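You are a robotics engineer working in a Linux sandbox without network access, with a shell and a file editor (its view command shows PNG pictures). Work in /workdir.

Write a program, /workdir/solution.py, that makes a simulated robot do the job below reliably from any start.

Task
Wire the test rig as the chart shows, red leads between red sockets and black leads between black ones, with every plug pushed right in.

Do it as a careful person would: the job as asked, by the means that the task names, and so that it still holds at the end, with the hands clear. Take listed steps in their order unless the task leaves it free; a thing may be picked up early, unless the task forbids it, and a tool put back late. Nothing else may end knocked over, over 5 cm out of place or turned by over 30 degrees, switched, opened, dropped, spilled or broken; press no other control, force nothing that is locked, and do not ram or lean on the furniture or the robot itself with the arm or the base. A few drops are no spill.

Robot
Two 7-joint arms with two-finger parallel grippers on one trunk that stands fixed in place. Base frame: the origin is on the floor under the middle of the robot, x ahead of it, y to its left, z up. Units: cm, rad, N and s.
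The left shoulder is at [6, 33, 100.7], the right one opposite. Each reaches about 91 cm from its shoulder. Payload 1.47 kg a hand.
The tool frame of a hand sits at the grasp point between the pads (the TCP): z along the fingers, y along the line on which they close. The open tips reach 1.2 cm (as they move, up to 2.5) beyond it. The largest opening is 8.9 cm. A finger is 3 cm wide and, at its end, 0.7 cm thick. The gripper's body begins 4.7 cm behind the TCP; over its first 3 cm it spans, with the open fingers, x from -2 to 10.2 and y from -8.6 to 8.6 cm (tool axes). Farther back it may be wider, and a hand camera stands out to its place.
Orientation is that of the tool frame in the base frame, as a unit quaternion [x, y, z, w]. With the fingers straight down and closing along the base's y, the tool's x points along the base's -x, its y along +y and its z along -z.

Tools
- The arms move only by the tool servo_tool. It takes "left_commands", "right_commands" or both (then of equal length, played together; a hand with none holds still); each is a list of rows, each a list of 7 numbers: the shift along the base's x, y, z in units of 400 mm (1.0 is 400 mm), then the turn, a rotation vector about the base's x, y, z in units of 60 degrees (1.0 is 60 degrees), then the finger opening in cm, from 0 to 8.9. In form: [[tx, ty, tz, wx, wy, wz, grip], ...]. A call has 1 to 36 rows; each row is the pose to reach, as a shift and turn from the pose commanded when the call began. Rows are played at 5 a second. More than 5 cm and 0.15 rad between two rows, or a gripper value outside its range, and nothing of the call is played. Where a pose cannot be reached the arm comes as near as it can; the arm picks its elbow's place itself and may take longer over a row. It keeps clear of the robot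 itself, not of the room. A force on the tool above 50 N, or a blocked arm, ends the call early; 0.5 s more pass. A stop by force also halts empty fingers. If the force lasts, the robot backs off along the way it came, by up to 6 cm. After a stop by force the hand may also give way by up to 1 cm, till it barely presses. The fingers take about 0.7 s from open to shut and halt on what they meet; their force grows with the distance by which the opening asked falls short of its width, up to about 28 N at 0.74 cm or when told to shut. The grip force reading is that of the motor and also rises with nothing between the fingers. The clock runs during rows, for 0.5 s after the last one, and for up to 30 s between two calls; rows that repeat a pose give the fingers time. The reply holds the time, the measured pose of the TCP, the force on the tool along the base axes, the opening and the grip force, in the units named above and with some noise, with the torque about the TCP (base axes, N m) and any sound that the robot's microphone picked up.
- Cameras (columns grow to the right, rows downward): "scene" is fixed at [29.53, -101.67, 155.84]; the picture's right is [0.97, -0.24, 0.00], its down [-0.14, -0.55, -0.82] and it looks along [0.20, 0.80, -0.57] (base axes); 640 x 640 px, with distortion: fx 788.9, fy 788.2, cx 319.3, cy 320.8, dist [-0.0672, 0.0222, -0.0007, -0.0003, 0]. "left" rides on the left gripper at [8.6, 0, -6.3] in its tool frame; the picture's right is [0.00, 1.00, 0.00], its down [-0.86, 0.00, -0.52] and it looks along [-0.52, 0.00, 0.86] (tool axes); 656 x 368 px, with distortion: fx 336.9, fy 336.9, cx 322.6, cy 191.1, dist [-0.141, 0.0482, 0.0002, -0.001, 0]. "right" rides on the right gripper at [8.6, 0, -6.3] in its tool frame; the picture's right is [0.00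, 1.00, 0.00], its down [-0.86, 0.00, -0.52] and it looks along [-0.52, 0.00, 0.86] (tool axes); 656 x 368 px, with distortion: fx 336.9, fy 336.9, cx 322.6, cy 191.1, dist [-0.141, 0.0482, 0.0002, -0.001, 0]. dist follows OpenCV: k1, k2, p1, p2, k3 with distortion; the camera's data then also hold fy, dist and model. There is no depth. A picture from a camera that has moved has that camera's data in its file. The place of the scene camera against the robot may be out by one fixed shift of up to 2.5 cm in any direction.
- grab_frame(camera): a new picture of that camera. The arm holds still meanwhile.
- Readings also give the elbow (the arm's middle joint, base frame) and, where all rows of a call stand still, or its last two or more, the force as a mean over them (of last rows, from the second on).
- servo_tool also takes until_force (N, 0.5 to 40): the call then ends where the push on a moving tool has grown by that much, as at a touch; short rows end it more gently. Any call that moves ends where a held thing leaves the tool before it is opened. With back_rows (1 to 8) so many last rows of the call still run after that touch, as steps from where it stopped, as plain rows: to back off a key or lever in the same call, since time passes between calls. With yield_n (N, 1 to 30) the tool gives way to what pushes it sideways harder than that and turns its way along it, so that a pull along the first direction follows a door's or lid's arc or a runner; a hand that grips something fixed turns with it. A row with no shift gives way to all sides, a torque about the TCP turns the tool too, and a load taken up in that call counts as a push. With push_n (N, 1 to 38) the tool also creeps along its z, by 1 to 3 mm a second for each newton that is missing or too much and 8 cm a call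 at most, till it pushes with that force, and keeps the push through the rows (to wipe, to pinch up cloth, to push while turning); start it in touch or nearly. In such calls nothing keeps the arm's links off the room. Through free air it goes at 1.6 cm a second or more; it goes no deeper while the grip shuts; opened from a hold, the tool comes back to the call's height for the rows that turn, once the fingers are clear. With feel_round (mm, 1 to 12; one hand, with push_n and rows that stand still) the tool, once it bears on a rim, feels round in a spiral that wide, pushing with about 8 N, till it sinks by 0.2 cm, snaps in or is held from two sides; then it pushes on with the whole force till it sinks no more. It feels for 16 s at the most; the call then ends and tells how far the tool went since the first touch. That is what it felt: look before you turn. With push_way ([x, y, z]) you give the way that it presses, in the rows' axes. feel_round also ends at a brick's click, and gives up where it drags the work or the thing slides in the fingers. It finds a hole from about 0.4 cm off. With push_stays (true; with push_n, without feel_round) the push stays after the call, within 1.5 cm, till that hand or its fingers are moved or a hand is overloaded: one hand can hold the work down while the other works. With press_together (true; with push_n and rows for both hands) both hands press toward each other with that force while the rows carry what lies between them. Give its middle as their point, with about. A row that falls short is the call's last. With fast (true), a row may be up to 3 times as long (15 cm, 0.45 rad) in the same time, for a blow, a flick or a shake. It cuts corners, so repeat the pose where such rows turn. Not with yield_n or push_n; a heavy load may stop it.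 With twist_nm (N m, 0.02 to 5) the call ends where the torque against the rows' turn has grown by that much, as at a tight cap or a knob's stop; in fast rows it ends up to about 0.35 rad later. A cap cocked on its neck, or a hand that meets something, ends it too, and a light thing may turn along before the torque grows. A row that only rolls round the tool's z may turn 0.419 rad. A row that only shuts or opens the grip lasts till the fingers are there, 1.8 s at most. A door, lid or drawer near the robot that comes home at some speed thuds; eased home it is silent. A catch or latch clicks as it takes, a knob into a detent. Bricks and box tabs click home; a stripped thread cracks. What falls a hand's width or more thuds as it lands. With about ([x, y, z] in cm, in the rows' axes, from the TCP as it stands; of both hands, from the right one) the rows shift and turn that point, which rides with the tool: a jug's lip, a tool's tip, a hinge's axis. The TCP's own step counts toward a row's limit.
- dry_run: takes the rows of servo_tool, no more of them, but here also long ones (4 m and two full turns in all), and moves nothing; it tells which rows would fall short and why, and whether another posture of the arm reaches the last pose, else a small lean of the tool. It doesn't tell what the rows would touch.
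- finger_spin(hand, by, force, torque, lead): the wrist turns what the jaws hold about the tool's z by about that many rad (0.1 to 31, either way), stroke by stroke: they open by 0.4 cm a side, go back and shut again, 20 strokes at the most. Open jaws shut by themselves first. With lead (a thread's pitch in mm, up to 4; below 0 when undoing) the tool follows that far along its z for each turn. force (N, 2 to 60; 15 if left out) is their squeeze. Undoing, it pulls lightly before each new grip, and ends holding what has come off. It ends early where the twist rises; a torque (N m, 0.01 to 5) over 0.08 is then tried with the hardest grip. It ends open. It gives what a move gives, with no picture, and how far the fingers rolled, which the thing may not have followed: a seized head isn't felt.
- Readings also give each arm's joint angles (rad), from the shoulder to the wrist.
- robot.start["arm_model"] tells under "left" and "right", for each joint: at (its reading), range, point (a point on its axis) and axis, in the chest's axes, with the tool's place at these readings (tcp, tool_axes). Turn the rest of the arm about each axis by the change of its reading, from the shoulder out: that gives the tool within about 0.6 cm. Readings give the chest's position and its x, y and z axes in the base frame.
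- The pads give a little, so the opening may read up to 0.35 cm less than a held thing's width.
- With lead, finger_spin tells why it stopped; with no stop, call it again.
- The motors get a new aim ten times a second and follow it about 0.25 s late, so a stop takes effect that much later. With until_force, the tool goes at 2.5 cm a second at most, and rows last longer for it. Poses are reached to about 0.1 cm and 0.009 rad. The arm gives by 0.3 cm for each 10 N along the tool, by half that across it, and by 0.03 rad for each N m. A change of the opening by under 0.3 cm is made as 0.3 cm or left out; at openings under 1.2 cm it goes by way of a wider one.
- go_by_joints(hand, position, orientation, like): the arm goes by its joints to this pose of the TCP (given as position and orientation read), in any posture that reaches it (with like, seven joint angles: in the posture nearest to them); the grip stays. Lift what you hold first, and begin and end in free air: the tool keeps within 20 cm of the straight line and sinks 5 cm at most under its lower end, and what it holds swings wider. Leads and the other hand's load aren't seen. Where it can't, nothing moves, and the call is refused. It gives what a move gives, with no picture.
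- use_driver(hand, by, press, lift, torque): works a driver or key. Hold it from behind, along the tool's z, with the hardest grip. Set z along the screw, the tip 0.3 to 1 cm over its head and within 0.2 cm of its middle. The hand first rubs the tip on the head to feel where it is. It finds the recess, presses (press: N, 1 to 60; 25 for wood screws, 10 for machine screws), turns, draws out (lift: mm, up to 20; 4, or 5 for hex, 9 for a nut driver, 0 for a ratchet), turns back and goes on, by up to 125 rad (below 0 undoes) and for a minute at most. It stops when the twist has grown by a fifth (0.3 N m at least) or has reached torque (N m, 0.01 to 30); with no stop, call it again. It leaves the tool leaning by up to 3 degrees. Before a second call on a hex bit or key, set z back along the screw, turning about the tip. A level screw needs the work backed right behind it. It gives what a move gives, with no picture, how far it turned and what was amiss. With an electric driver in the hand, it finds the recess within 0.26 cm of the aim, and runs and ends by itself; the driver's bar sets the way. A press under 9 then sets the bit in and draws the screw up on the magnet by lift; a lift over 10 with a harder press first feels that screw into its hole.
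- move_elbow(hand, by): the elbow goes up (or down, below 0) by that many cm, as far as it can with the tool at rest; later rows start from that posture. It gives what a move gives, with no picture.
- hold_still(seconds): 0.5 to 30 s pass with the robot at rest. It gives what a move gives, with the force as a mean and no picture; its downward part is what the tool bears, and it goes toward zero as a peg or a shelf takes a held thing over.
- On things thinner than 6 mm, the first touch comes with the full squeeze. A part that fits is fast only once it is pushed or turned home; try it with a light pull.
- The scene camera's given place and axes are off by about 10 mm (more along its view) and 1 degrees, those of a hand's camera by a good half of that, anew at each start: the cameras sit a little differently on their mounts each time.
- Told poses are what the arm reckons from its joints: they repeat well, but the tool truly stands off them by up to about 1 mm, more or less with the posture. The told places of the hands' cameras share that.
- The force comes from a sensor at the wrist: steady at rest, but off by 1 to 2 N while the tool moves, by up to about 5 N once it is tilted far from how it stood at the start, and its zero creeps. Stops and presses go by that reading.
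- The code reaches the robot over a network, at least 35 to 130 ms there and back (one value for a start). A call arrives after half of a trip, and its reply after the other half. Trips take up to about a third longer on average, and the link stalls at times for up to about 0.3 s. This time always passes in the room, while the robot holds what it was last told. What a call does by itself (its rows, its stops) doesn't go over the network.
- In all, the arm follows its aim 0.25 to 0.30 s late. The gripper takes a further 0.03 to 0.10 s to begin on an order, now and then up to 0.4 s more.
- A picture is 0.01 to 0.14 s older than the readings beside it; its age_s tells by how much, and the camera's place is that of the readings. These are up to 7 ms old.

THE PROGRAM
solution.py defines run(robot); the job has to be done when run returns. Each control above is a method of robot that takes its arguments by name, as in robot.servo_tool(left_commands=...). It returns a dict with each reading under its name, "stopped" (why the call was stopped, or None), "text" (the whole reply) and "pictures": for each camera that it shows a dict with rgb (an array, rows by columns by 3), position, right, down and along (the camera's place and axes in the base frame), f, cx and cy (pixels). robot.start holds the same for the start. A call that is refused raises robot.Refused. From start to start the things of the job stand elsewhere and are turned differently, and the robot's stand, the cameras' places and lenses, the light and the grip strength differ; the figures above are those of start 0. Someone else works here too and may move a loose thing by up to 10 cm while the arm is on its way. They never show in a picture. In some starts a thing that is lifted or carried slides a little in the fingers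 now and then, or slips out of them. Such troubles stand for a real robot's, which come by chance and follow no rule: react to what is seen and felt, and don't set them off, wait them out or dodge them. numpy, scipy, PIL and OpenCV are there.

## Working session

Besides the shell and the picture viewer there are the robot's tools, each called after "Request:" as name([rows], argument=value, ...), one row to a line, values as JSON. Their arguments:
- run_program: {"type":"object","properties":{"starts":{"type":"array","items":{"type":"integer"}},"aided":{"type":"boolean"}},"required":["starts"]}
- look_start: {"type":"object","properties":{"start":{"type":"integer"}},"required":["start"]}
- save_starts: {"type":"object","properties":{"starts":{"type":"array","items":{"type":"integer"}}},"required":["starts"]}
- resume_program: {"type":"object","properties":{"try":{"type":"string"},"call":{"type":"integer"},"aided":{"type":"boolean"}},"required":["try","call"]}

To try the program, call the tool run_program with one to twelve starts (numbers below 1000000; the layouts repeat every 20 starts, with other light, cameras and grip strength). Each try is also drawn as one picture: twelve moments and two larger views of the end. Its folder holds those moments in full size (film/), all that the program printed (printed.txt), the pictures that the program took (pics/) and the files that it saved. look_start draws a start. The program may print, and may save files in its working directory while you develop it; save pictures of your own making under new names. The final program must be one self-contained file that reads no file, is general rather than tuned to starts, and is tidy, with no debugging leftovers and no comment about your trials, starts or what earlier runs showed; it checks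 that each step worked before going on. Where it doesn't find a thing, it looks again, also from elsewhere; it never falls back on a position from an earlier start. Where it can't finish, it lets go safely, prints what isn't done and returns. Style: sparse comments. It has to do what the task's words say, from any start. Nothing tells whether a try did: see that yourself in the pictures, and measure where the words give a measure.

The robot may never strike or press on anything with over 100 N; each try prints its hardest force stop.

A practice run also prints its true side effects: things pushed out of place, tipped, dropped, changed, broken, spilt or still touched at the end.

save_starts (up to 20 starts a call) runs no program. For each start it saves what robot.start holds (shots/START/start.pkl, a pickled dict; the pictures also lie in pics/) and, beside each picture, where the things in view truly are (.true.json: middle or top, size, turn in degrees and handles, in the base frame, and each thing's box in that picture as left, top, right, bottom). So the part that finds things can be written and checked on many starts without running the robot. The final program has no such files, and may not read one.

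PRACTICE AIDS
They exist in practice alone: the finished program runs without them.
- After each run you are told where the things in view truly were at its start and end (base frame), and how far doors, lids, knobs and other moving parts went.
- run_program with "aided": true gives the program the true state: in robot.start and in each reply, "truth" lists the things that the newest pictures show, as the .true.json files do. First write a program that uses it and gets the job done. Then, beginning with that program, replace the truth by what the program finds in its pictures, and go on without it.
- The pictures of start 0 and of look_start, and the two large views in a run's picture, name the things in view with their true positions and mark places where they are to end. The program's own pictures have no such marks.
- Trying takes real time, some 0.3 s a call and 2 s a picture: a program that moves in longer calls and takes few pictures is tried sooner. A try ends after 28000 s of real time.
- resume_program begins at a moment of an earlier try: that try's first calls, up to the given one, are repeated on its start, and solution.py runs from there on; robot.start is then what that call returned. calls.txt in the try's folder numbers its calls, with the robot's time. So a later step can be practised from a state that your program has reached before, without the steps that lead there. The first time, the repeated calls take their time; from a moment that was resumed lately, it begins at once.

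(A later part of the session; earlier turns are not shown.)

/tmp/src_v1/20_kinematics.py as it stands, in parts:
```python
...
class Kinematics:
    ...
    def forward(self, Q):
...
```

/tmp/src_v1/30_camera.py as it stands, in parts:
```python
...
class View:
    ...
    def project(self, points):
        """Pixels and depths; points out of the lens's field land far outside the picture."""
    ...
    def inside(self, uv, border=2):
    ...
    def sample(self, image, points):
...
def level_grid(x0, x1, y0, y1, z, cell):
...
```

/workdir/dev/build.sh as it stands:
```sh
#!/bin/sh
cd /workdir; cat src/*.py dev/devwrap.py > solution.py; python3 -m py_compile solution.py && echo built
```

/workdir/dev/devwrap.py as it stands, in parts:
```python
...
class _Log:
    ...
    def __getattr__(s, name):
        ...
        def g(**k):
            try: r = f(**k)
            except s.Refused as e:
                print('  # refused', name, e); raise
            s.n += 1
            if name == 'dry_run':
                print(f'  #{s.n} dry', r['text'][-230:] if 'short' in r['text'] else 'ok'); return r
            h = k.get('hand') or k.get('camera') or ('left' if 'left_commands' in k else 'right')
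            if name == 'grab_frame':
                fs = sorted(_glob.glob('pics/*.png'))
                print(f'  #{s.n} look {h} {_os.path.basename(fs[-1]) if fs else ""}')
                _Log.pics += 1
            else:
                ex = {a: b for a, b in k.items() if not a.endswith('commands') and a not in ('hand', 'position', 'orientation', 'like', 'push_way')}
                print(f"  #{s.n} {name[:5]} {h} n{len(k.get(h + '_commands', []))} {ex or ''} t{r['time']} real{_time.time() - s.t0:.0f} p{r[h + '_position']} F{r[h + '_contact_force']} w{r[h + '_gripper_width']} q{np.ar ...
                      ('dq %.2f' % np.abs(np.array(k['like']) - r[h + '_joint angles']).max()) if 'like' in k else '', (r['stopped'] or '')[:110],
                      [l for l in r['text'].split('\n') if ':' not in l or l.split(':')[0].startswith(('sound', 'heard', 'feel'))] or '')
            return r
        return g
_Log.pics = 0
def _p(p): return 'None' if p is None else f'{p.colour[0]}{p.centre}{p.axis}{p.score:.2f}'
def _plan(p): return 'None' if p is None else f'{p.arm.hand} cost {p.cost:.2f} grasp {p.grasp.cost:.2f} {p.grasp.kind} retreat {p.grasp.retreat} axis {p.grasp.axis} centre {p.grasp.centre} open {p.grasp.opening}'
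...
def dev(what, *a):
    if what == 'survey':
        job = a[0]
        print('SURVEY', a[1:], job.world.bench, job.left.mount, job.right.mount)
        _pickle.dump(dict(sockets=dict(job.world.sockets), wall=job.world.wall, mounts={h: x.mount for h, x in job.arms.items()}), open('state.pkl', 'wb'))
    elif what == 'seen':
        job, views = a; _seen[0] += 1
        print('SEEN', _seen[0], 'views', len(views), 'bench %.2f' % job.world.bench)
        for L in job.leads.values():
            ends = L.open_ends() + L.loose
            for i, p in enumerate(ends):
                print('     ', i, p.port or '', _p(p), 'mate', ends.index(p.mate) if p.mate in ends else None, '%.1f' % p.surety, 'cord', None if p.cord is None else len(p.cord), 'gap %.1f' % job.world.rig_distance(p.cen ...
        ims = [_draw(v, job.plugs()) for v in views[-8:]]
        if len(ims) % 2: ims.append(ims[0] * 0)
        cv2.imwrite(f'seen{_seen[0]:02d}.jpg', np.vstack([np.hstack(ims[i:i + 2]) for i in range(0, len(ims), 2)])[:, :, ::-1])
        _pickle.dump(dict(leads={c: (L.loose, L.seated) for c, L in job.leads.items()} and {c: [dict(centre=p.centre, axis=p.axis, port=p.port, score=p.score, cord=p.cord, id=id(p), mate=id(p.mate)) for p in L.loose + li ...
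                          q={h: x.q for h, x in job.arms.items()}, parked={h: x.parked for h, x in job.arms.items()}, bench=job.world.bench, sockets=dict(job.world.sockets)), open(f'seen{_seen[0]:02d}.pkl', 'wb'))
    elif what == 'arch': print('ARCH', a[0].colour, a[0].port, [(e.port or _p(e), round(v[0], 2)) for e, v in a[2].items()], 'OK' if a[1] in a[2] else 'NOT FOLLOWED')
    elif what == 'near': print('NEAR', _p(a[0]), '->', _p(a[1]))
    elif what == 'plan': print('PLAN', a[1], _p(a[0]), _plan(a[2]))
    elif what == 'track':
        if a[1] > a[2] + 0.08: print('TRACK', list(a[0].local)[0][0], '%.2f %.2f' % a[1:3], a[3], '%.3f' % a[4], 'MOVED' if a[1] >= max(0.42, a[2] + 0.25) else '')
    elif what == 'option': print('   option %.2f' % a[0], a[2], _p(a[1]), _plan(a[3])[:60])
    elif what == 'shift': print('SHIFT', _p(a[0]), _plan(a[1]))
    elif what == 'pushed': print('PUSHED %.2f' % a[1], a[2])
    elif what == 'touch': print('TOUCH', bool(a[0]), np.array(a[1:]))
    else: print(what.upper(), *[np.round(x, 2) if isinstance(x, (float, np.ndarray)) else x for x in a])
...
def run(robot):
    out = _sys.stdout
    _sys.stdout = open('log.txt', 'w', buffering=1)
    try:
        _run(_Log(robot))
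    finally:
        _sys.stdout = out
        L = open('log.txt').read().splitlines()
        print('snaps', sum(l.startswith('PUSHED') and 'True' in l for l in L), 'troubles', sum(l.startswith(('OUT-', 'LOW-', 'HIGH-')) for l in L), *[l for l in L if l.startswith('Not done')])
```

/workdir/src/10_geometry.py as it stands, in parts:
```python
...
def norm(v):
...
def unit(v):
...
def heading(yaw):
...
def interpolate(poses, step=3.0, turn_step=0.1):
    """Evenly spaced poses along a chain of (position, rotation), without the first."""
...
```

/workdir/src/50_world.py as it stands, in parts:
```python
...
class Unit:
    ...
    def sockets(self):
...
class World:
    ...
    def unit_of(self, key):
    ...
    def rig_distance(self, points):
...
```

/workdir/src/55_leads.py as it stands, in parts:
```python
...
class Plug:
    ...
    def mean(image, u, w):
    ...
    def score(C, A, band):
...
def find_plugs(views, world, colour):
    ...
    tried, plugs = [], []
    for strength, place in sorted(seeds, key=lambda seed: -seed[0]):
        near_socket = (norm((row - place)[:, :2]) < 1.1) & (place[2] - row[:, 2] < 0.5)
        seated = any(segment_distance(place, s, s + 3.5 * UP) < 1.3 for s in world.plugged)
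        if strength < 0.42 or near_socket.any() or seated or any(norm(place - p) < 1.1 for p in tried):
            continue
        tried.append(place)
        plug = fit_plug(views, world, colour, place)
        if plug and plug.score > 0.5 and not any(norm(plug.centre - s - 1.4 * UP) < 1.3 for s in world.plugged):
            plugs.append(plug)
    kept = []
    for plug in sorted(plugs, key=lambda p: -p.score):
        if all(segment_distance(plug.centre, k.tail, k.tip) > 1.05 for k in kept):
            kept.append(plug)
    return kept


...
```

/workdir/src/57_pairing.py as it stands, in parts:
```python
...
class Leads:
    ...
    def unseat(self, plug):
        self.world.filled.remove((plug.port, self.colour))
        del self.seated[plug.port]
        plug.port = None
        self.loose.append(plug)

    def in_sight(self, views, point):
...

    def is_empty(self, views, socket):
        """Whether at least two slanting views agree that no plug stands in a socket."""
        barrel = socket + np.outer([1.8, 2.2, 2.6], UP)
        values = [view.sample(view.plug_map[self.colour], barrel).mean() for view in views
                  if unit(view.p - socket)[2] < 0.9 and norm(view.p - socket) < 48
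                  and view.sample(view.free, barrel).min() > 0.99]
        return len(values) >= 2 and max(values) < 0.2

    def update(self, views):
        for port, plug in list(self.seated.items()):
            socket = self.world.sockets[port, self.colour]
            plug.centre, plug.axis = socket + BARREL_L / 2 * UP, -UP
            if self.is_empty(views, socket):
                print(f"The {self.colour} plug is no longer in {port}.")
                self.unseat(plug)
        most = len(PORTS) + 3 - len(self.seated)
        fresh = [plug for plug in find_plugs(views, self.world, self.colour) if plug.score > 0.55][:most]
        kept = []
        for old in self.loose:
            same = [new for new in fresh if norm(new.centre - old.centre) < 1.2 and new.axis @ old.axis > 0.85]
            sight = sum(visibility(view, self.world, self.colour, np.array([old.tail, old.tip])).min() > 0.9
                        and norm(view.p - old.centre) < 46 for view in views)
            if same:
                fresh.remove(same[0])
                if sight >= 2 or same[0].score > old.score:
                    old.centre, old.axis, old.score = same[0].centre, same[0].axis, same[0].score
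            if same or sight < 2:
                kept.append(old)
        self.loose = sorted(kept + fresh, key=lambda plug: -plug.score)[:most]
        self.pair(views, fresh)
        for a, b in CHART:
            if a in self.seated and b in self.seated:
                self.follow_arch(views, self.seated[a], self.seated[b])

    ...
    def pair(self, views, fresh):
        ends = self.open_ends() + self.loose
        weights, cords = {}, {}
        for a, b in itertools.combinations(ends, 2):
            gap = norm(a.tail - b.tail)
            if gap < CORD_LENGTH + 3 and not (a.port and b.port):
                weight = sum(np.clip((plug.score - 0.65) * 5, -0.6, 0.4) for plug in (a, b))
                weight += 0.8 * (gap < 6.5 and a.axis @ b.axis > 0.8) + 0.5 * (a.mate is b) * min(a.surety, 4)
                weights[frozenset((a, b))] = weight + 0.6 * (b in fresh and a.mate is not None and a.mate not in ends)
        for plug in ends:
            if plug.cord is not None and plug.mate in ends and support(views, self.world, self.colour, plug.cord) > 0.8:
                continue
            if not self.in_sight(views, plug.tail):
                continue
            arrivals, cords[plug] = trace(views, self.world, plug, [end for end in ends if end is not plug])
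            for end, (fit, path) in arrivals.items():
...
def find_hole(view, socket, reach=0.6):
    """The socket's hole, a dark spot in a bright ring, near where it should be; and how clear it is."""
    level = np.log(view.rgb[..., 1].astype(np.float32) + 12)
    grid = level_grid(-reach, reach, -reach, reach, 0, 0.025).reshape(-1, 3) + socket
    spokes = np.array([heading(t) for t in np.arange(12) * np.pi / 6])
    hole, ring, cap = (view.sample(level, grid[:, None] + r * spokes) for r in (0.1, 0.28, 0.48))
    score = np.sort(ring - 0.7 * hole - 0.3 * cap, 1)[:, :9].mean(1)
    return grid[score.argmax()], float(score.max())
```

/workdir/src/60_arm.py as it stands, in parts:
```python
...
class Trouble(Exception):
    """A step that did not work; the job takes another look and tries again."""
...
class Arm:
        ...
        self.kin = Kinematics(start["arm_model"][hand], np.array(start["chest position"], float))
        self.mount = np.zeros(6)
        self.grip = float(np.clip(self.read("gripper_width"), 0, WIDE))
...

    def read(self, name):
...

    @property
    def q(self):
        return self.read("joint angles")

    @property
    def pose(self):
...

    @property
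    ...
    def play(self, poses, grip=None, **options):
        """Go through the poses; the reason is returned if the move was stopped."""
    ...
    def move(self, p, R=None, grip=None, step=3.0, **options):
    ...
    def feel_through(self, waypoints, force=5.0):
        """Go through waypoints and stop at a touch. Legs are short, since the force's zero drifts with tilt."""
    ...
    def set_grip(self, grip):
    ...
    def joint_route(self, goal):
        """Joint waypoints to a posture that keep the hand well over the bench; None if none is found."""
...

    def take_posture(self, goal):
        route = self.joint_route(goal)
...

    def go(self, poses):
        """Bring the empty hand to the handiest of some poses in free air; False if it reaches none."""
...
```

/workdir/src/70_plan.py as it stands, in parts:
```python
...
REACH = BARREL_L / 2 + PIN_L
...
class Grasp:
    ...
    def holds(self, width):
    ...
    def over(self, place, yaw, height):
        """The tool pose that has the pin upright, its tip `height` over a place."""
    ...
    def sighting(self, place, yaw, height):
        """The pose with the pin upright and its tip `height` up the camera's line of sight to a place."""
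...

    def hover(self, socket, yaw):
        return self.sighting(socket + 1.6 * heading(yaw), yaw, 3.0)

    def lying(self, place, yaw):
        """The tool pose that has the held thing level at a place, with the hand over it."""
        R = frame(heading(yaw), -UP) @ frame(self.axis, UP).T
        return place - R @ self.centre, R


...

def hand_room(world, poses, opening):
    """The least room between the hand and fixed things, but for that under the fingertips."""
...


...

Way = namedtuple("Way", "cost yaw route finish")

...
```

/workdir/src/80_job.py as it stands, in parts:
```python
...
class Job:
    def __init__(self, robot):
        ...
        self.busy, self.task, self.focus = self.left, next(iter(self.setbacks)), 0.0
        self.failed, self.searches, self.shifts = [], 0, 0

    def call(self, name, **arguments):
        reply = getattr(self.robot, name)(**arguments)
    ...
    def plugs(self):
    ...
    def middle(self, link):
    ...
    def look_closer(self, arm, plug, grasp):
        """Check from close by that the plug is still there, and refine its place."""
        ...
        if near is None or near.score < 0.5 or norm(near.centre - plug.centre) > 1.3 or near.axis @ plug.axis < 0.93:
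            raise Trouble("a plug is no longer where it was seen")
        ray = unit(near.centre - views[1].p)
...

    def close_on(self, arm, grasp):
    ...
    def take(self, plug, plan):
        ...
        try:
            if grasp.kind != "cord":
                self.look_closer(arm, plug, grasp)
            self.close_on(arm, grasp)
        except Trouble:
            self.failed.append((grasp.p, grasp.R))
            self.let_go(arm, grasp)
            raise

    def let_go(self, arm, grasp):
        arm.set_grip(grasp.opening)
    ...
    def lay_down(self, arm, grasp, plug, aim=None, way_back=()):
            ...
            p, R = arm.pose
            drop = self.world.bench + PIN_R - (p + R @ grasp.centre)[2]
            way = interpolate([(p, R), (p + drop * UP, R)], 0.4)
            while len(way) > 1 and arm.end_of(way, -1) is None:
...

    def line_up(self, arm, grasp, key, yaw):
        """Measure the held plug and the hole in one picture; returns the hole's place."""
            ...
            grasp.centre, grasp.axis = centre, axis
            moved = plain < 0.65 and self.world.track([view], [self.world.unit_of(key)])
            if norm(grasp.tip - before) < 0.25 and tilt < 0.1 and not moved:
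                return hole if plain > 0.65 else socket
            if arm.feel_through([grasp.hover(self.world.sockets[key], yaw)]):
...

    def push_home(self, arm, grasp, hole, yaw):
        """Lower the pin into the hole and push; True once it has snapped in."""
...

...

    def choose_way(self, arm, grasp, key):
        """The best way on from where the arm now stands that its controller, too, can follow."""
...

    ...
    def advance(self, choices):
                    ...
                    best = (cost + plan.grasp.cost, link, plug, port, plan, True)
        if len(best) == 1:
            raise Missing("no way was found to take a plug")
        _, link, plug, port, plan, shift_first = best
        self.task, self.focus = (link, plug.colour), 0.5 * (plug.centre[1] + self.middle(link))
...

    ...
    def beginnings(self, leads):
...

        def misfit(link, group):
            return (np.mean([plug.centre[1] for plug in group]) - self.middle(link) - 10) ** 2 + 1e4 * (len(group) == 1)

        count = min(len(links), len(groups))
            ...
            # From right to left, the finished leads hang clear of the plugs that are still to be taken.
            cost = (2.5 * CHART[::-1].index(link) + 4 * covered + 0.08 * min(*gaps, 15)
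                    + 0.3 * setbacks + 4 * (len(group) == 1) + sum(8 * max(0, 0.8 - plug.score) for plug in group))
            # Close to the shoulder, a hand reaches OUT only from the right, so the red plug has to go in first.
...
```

```bash
cd /workdir && cp -r src /tmp/src_before_sweep && python3 - <<'E'
import re
def sub(f,a,b,n=1):
    s=open(f).read(); assert s.count(a)==n,(f,a,s.count(a)); open(f,'w').write(s.replace(a,b))
J='src/80_job.py'; P='src/70_plan.py'; A='src/60_arm.py'; L='src/55_leads.py'; R='src/57_pairing.py'; W='src/50_world.py'

# ---- insertion
s=open(J).read()
a=s.index('    def push_home('); b=s.index('    def choose_way(')
s=s[:a]+'''    def regrip(self, arm, grasp, hole, depth):
        """Take a fresh hold, well clear of the top, of a plug that stands part way in its socket."""
        arm.set_grip(RELEASE)
        p, R = arm.pose
        centre = np.r_[(p + R @ grasp.tip)[:2], hole[2] - min(depth, PIN_L - 0.3) + REACH]
        arm.move(p + max(0.2, hole[2] + 1.0 - lowest_finger(arm.pose)) * UP)
        arm.set_grip(0)
        p, R = arm.pose
        grasp.centre, grasp.axis = (centre - p) @ R * [1, 0, 1], unit(-UP @ R * [1, 0, 1])
        if not grasp.holds(arm.width):
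            raise Trouble("the fingers missed a plug that stands in its socket")

    def stands_pull(self, arm):
        height = arm.pose[0][2]
        arm.play([arm.pose] * 6, push_n=5, push_way=UP.tolist())
        dev("pulled", arm.pose[0][2] - height)
        return arm.pose[0][2] < height + 0.16

    def push_home(self, arm, grasp, hole, yaw):
        """Lower the pin into the hole and push; True once it has snapped in and stands a light pull."""
        # Coming down the line of sight makes up for the one thing that the picture can't tell.
        way = interpolate([arm.pose, grasp.sighting(hole, yaw, 2.0), grasp.sighting(hole, yaw, 0.7)], 1.0)
        way += interpolate([way[-1], grasp.sighting(hole, yaw, 0.05), grasp.over(hole, yaw, -PIN_L - 0.4)], 0.2)
        self.heard_snap = False
        arm.play(way, until_force=4)
        dev("first", arm.pose[0] - grasp.over(hole, yaw, 0)[0])
        for _ in range(2):
            if grasp.depth(arm.pose, hole) < -0.6:
                break
            arm.play([arm.pose] * 8, push_n=24, push_way=(-UP).tolist(), feel_round=4,
                     about=(arm.pose[1] @ grasp.tip + PIN_L / 2 * UP).tolist())
            depth = grasp.depth(arm.pose, hole)
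            dev("pushed", arm, depth, self.heard_snap)
            if depth < 0.7:
                break
            if self.heard_snap:
                return self.stands_pull(arm)
            self.regrip(arm, grasp, hole, depth)
        return False

    def sweep(self, arm, grasp, key, yaw, angle):
        """Brush cords off a socket with the tip of the pin; one under the barrel keeps the plug from going home."""
        floor, R = np.inf, arm.pose[1]
        for start, end in strokes(self.world, grasp, key, yaw, angle):
            if not arm.feel_through([(start + 2 * UP, R), (start + 0.7 * UP, R)], 4):
                arm.move(start - 0.5 * UP, step=0.15, until_force=2.5)
                floor = min(floor, arm.pose[0][2])
                line = [(np.r_[p[:2], floor], R) for p in (start + 0.6 * unit(end - start), end)]
                if arm.play(interpolate([arm.pose] + line, 0.45), until_force=3):
                    arm.move(arm.pose[0] + 0.5 * unit(start - end))
                dev("stroke", end - start, floor - start[2], norm(arm.pose[0] - start))
            arm.feel_through([(np.r_[arm.pose[0][:2], start[2] + 2], R)])

    def insert(self, arm, grasp, key, yaw):
        for attempt in range(5):
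            if attempt:
                self.sweep(arm, grasp, key, yaw, (0, 0, 0.8, 0.4, -0.4)[attempt])
                if arm.feel_through([grasp.hover(self.world.sockets[key], yaw)]):
                    break
            hole = self.line_up(arm, grasp, key, yaw)
            if self.push_home(arm, grasp, hole, yaw):
                return
            arm.move(arm.pose[0] + (2 + max(grasp.depth(arm.pose, hole), -1)) * UP, step=0.5, until_force=14)
        raise Trouble("a plug did not go home")

'''+s[b:]
open(J,'w').write(s)
sub(J,"moved = plain < 0.65 and","moved = plain < 0.75 and")
sub(J,"return hole if plain > 0.65 else socket","return socket if plain < 0.75 else hole")
sub(J,'''            drop = self.world.bench + PIN_R - (p + R @ grasp.centre)[2]
            way = interpolate([(p, R), (p + drop * UP, R)], 0.4)''','''            drop = min((p + R @ grasp.centre)[2] - PIN_R, lowest_finger((p, R)) - 0.15) - self.world.bench
            way = interpolate([(p, R), (p - drop * UP, R)], 0.25)''')
sub(J,'''        try:
            if grasp.kind != "cord":
                self.look_closer(arm, plug, grasp)
            self.close_on(arm, grasp)
        except Trouble:
            self.failed.append((grasp.p, grasp.R))
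            self.let_go(arm, grasp)
            raise
''','''        standing = grasp.kind != "cord" and self.world.socket_under(plug) is not None
        try:
            if grasp.kind != "cord" and not standing:
                self.look_closer(arm, plug, grasp)
            self.close_on(arm, grasp)
        except Trouble:
            self.failed.append((grasp.p, grasp.R))
            self.let_go(arm, grasp)
            raise
        if standing:
            arm.move(arm.pose[0] + 2 * UP, step=0.4, until_force=14)
''')
sub(J,'''            raise Trouble("a plug is no longer where it was seen")''','''            self.doubts.append(plug.centre)
            self.leads[plug.colour].loose.remove(plug)
            raise Trouble("a plug is no longer where it was seen")''')
sub(J,"self.failed, self.searches, self.shifts = [], 0, 0\n\n    def call","self.failed, self.doubts, self.searches, self.shifts = [], [], 0, 0\n\n    def call")
sub(J,'''        if len(best) == 1:
''','''        if len(best) == 1:
            self.doubts += [plug.centre for plug in shift_plans]
''')
sub(J,'''        def misfit(link, group):
            return (np.mean([plug.centre[1] for plug in group]) - self.middle(link) - 10) ** 2 + 1e4 * (len(group) == 1)
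''','''        def doubt(group):
            return 4 * (len(group) == 1) + sum(8 * max(0, 0.8 - plug.score)
                                               + sum(norm(plug.centre - spot) < 1.5 for spot in self.doubts)
                                               for plug in group)

        def misfit(link, group):
            return (np.mean([plug.centre[1] for plug in group]) - self.middle(link) - 10) ** 2 + 1000 * doubt(group)
''')
sub(J,'''            cost = (2.5 * CHART[::-1].index(link) + 4 * covered + 0.08 * min(*gaps, 15)
                    + 0.3 * setbacks + 4 * (len(group) == 1) + sum(8 * max(0, 0.8 - plug.score) for plug in group))''',
'''            cost = 2.5 * CHART[::-1].index(link) + 4 * covered + 0.08 * min(*gaps, 15) + 0.3 * setbacks + doubt(group)''')

# ---- planning
sub(P,'''    def hover(self, socket, yaw):
        return self.sighting(socket + 1.6 * heading(yaw), yaw, 3.0)
''','''    def hover(self, socket, yaw):
        """The pose that shows the hole between the pin's tip and the picture's lower edge."""
        _, down, along = (self.tip - CAMERA_PLACE) @ CAMERA_AXES
        return self.sighting(socket + np.clip(18 * (0.49 - down / along), 0.8, 1.6) * heading(yaw), yaw, 3.0)

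    def depth(self, pose, hole):
        return hole[2] - (pose[0] + pose[1] @ self.tip)[2]
''')
sub(P,'''def hand_room(world, poses, opening):''','''def lowest_finger(pose):
    corners = np.array([[x, 0, z] for x in (-FINGER_HALF, FINGER_HALF) for z in (-0.8, FINGER_TIP)])
    return (pose[0] + corners @ pose[1].T)[:, 2].min()


def hand_room(world, poses, opening):''')
sub(P,'''Way = namedtuple("Way"''','''def strokes(world, grasp, key, yaw, angle):
    """Tool positions (start, end) that draw the pin's tip across a socket and on, as far as there is room."""
    box = world.unit_of(key)
    for way in angle + np.pi * np.array([0, 1, -0.5, 0.5]):
        line = []
        for length in np.arange(-0.8, 4.5, 0.25):
            pose = grasp.over(world.sockets[key] + length * heading(box.yaw + way), yaw, 0)
            if length * np.cos(way) < 3 and hand_room(world, [pose], 2 * BARREL_R) > 0.1:
                line.append(pose[0])
            elif length > -0.7:
                break
        if len(line) > 8:
            yield line[0], line[-1]


Way = namedtuple("Way"''')

# ---- moving
s=open(A).read()
a=s.index('    def take_posture('); b=s.index('    def go(')
s=s[:a]+'''    def hop(self, q):
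        p, R = (x[0] for x in self.kin.forward(q)[:2])
        try:
            return not self.job.call("go_by_joints", hand=self.hand, position=p.tolist(), like=q.tolist(),
                                     orientation=Rotation.from_matrix(R).as_quat().tolist())["stopped"]
        except self.job.robot.Refused:
            return False

    def take_posture(self, goal):
        """Go to a posture in short hops, and plan anew where the controller takes another one on the way."""
        for _ in range(3):
            route = self.joint_route(goal)
            if route is None:
                break
            hops = []
            for a, b in zip(route[:-1], route[1:]):
                count = int(np.max(np.abs(b - a) / [1.1, 0.8, 1.1, 0.8, 1.2, 1.0, 3.2])) + 1
                hops += list(np.linspace(a, b, count + 1)[1:])
            for q in hops:
                if not self.hop(q):
                    return False
                if q is hops[-1]:
                    return True
                if np.abs(self.q - q).max() > 0.3:
                    break
        return False

'''+s[b:]
open(A,'w').write(s)

# ---- seeing
sub(W,'''    @property
    def plugged(self):''','''    def socket_under(self, plug):
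        """The place of the socket that a plug stands in, if any."""
        for place in self.sockets.values():
            if plug.axis[2] < -0.9 and norm((plug.centre - place)[:2]) < 0.7 and 0.8 < plug.centre[2] - place[2] < 3.0:
                return place
        return None

    @property
    def plugged(self):''')
sub(L,'''        if plug and plug.score > 0.5 and not any(norm(plug.centre - s - 1.4 * UP) < 1.3 for s in world.plugged):
            plugs.append(plug)''','''        if not plug or plug.score < 0.5 or any(norm(plug.centre - s - 1.4 * UP) < 1.3 for s in world.plugged):
            continue
        socket = world.socket_under(plug)
        if socket is not None:
            plugs.append(Plug(colour, np.r_[socket[:2], plug.centre[2]], -UP, plug.score))
        elif (world.rig_distance(np.array([plug.tail, plug.centre, plug.tip])) > [-0.1, 0.3, -0.4]).all():
            plugs.append(plug)''')
sub(R,'''        del self.seated[plug.port]
        plug.port = None
        self.loose.append(plug)
''','''        del self.seated[plug.port]
''')
s=open(R).read()
a=s.index('    def is_empty('); b=s.index('    def update(')
s=s[:a]+'''    def is_empty(self, views, socket):
        """Whether at least two slanting views show the bare top where a plug in this socket would be."""
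        covered = []
        for view in views:
            side = unit(np.cross(view.p - socket, UP))
            barrel = socket + np.array([z * UP + w * side for z in (1.5, 1.9, 2.3, 2.7) for w in (-0.4, 0, 0.4)])
            if unit(view.p - socket)[2] < 0.9 and norm(view.p - socket) < 48 and view.sample(view.free, barrel).min() > 0.99:
                maps = [*view.plug_map.values(), *view.cord_map.values()]
                covered.append(np.max([view.sample(image, barrel) for image in maps], 0).mean())
        dev("covered", self.colour, covered)
        return len(covered) >= 2 and max(covered) < 0.4

'''+s[b:]
open(R,'w').write(s)
sub(R,'''                weight += 0.8 * (gap < 6.5 and a.axis @ b.axis > 0.8) + 0.5 * (a.mate is b) * min(a.surety, 4)''',
'''                side_by_side = gap < 6.5 and a.axis @ b.axis > 0.8 and a.centre[2] < self.world.bench + 2
                weight += 0.8 * side_by_side + 0.5 * (a.mate is b) * min(a.surety, 4)''')
sub(R,'''    level = np.log(view.rgb[..., 1].astype(np.float32) + 12)
    grid = level_grid(-reach''','''    if not view.inside(view.project(socket)[0], 8):
        return socket, 0.0
    level = np.log(view.rgb[..., 1].astype(np.float32) + 12)
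    grid = level_grid(-reach''')
sub(R,'''    return grid[score.argmax()], float(score.max())''','''    score[~view.inside(view.project(grid)[0], 7)] = 0
    return grid[score.argmax()], float(score.max())''')
D='dev/devwrap.py'
sub(D,"    elif what == 'touch':","    elif what == 'covered':\n        if len(a[1]) >= 2 and max(a[1]) < 0.65: print('COVERED', a[0], np.array(a[1]))\n    elif what == 'touch':")
sub(D,"            s.n += 1\n","            s.n += 1\n            if name == 'grab_frame' and r.get('truth'): _Log.truths.append(r['truth'])\n")
sub(D,"_Log.pics = 0\n","""_Log.pics = 0; _Log.truths = []; _Log.job = None
def _verdict(robot):
    if not _Log.truths: return ''
    _Log.truths.append(robot.grab_frame(camera='scene')['truth'])
    S = _Log.job.world.sockets; out = []; heights = {}
    def where(t):
        k = min(S, key=lambda k: norm(S[k][:2] - t['centre'][:2]))
        return k if norm(S[k][:2] - t['centre'][:2]) < 1.0 and t['tilt'] < 10 else None
    for T in _Log.truths[-14:]:
        for t in T:
            if 'plug' in t['name'] and where(t): heights[where(t)] = t['centre'][2] - {'OUT': 81.3, 'WOOFER': 82.8, 'TWEETER': 82.8}.get(where(t)[0], 80.8)
    T = _Log.truths[-1]
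    for i in range(0, 15, 3):
        a, b = where(T[i + 1]), where(T[i + 2])
        if not (a and b and PARTNER[a[0]] == b[0] and a[1] == b[1] == T[i]['name'].split()[0]): out.append(f'BAD {a} {b}')
    out += [f'HIGH {k} {v:.1f}' for k, v in heights.items() if v > 0.05]
    return f'verdict {out or "ok"} heights known {len(heights)}'
""")
sub(D,"        job = a[0]\n        print('SURVEY'","        job = _Log.job = a[0]\n        print('SURVEY'")
sub(D,"        print('snaps', sum(l.startswith('PUSHED') and 'True' in l for l in L),","        print(_verdict(robot), 'pulls', sum(l.startswith('PULLED') for l in L), 'strokes', sum(l.startswith('STROKE') for l in L), 'leant', sum('leant' in l for l in L),")
E
sh dev/build.sh; grep -n "ends = self.open_ends() + self.loose" -A3 src/57_pairing.py | head -5
```

```text
built
130:        ends = self.open_ends() + self.loose
131-        weights, cords = {}, {}
132-        for a, b in itertools.combinations(ends, 2):
133-            gap = norm(a.tail - b.tail)
```

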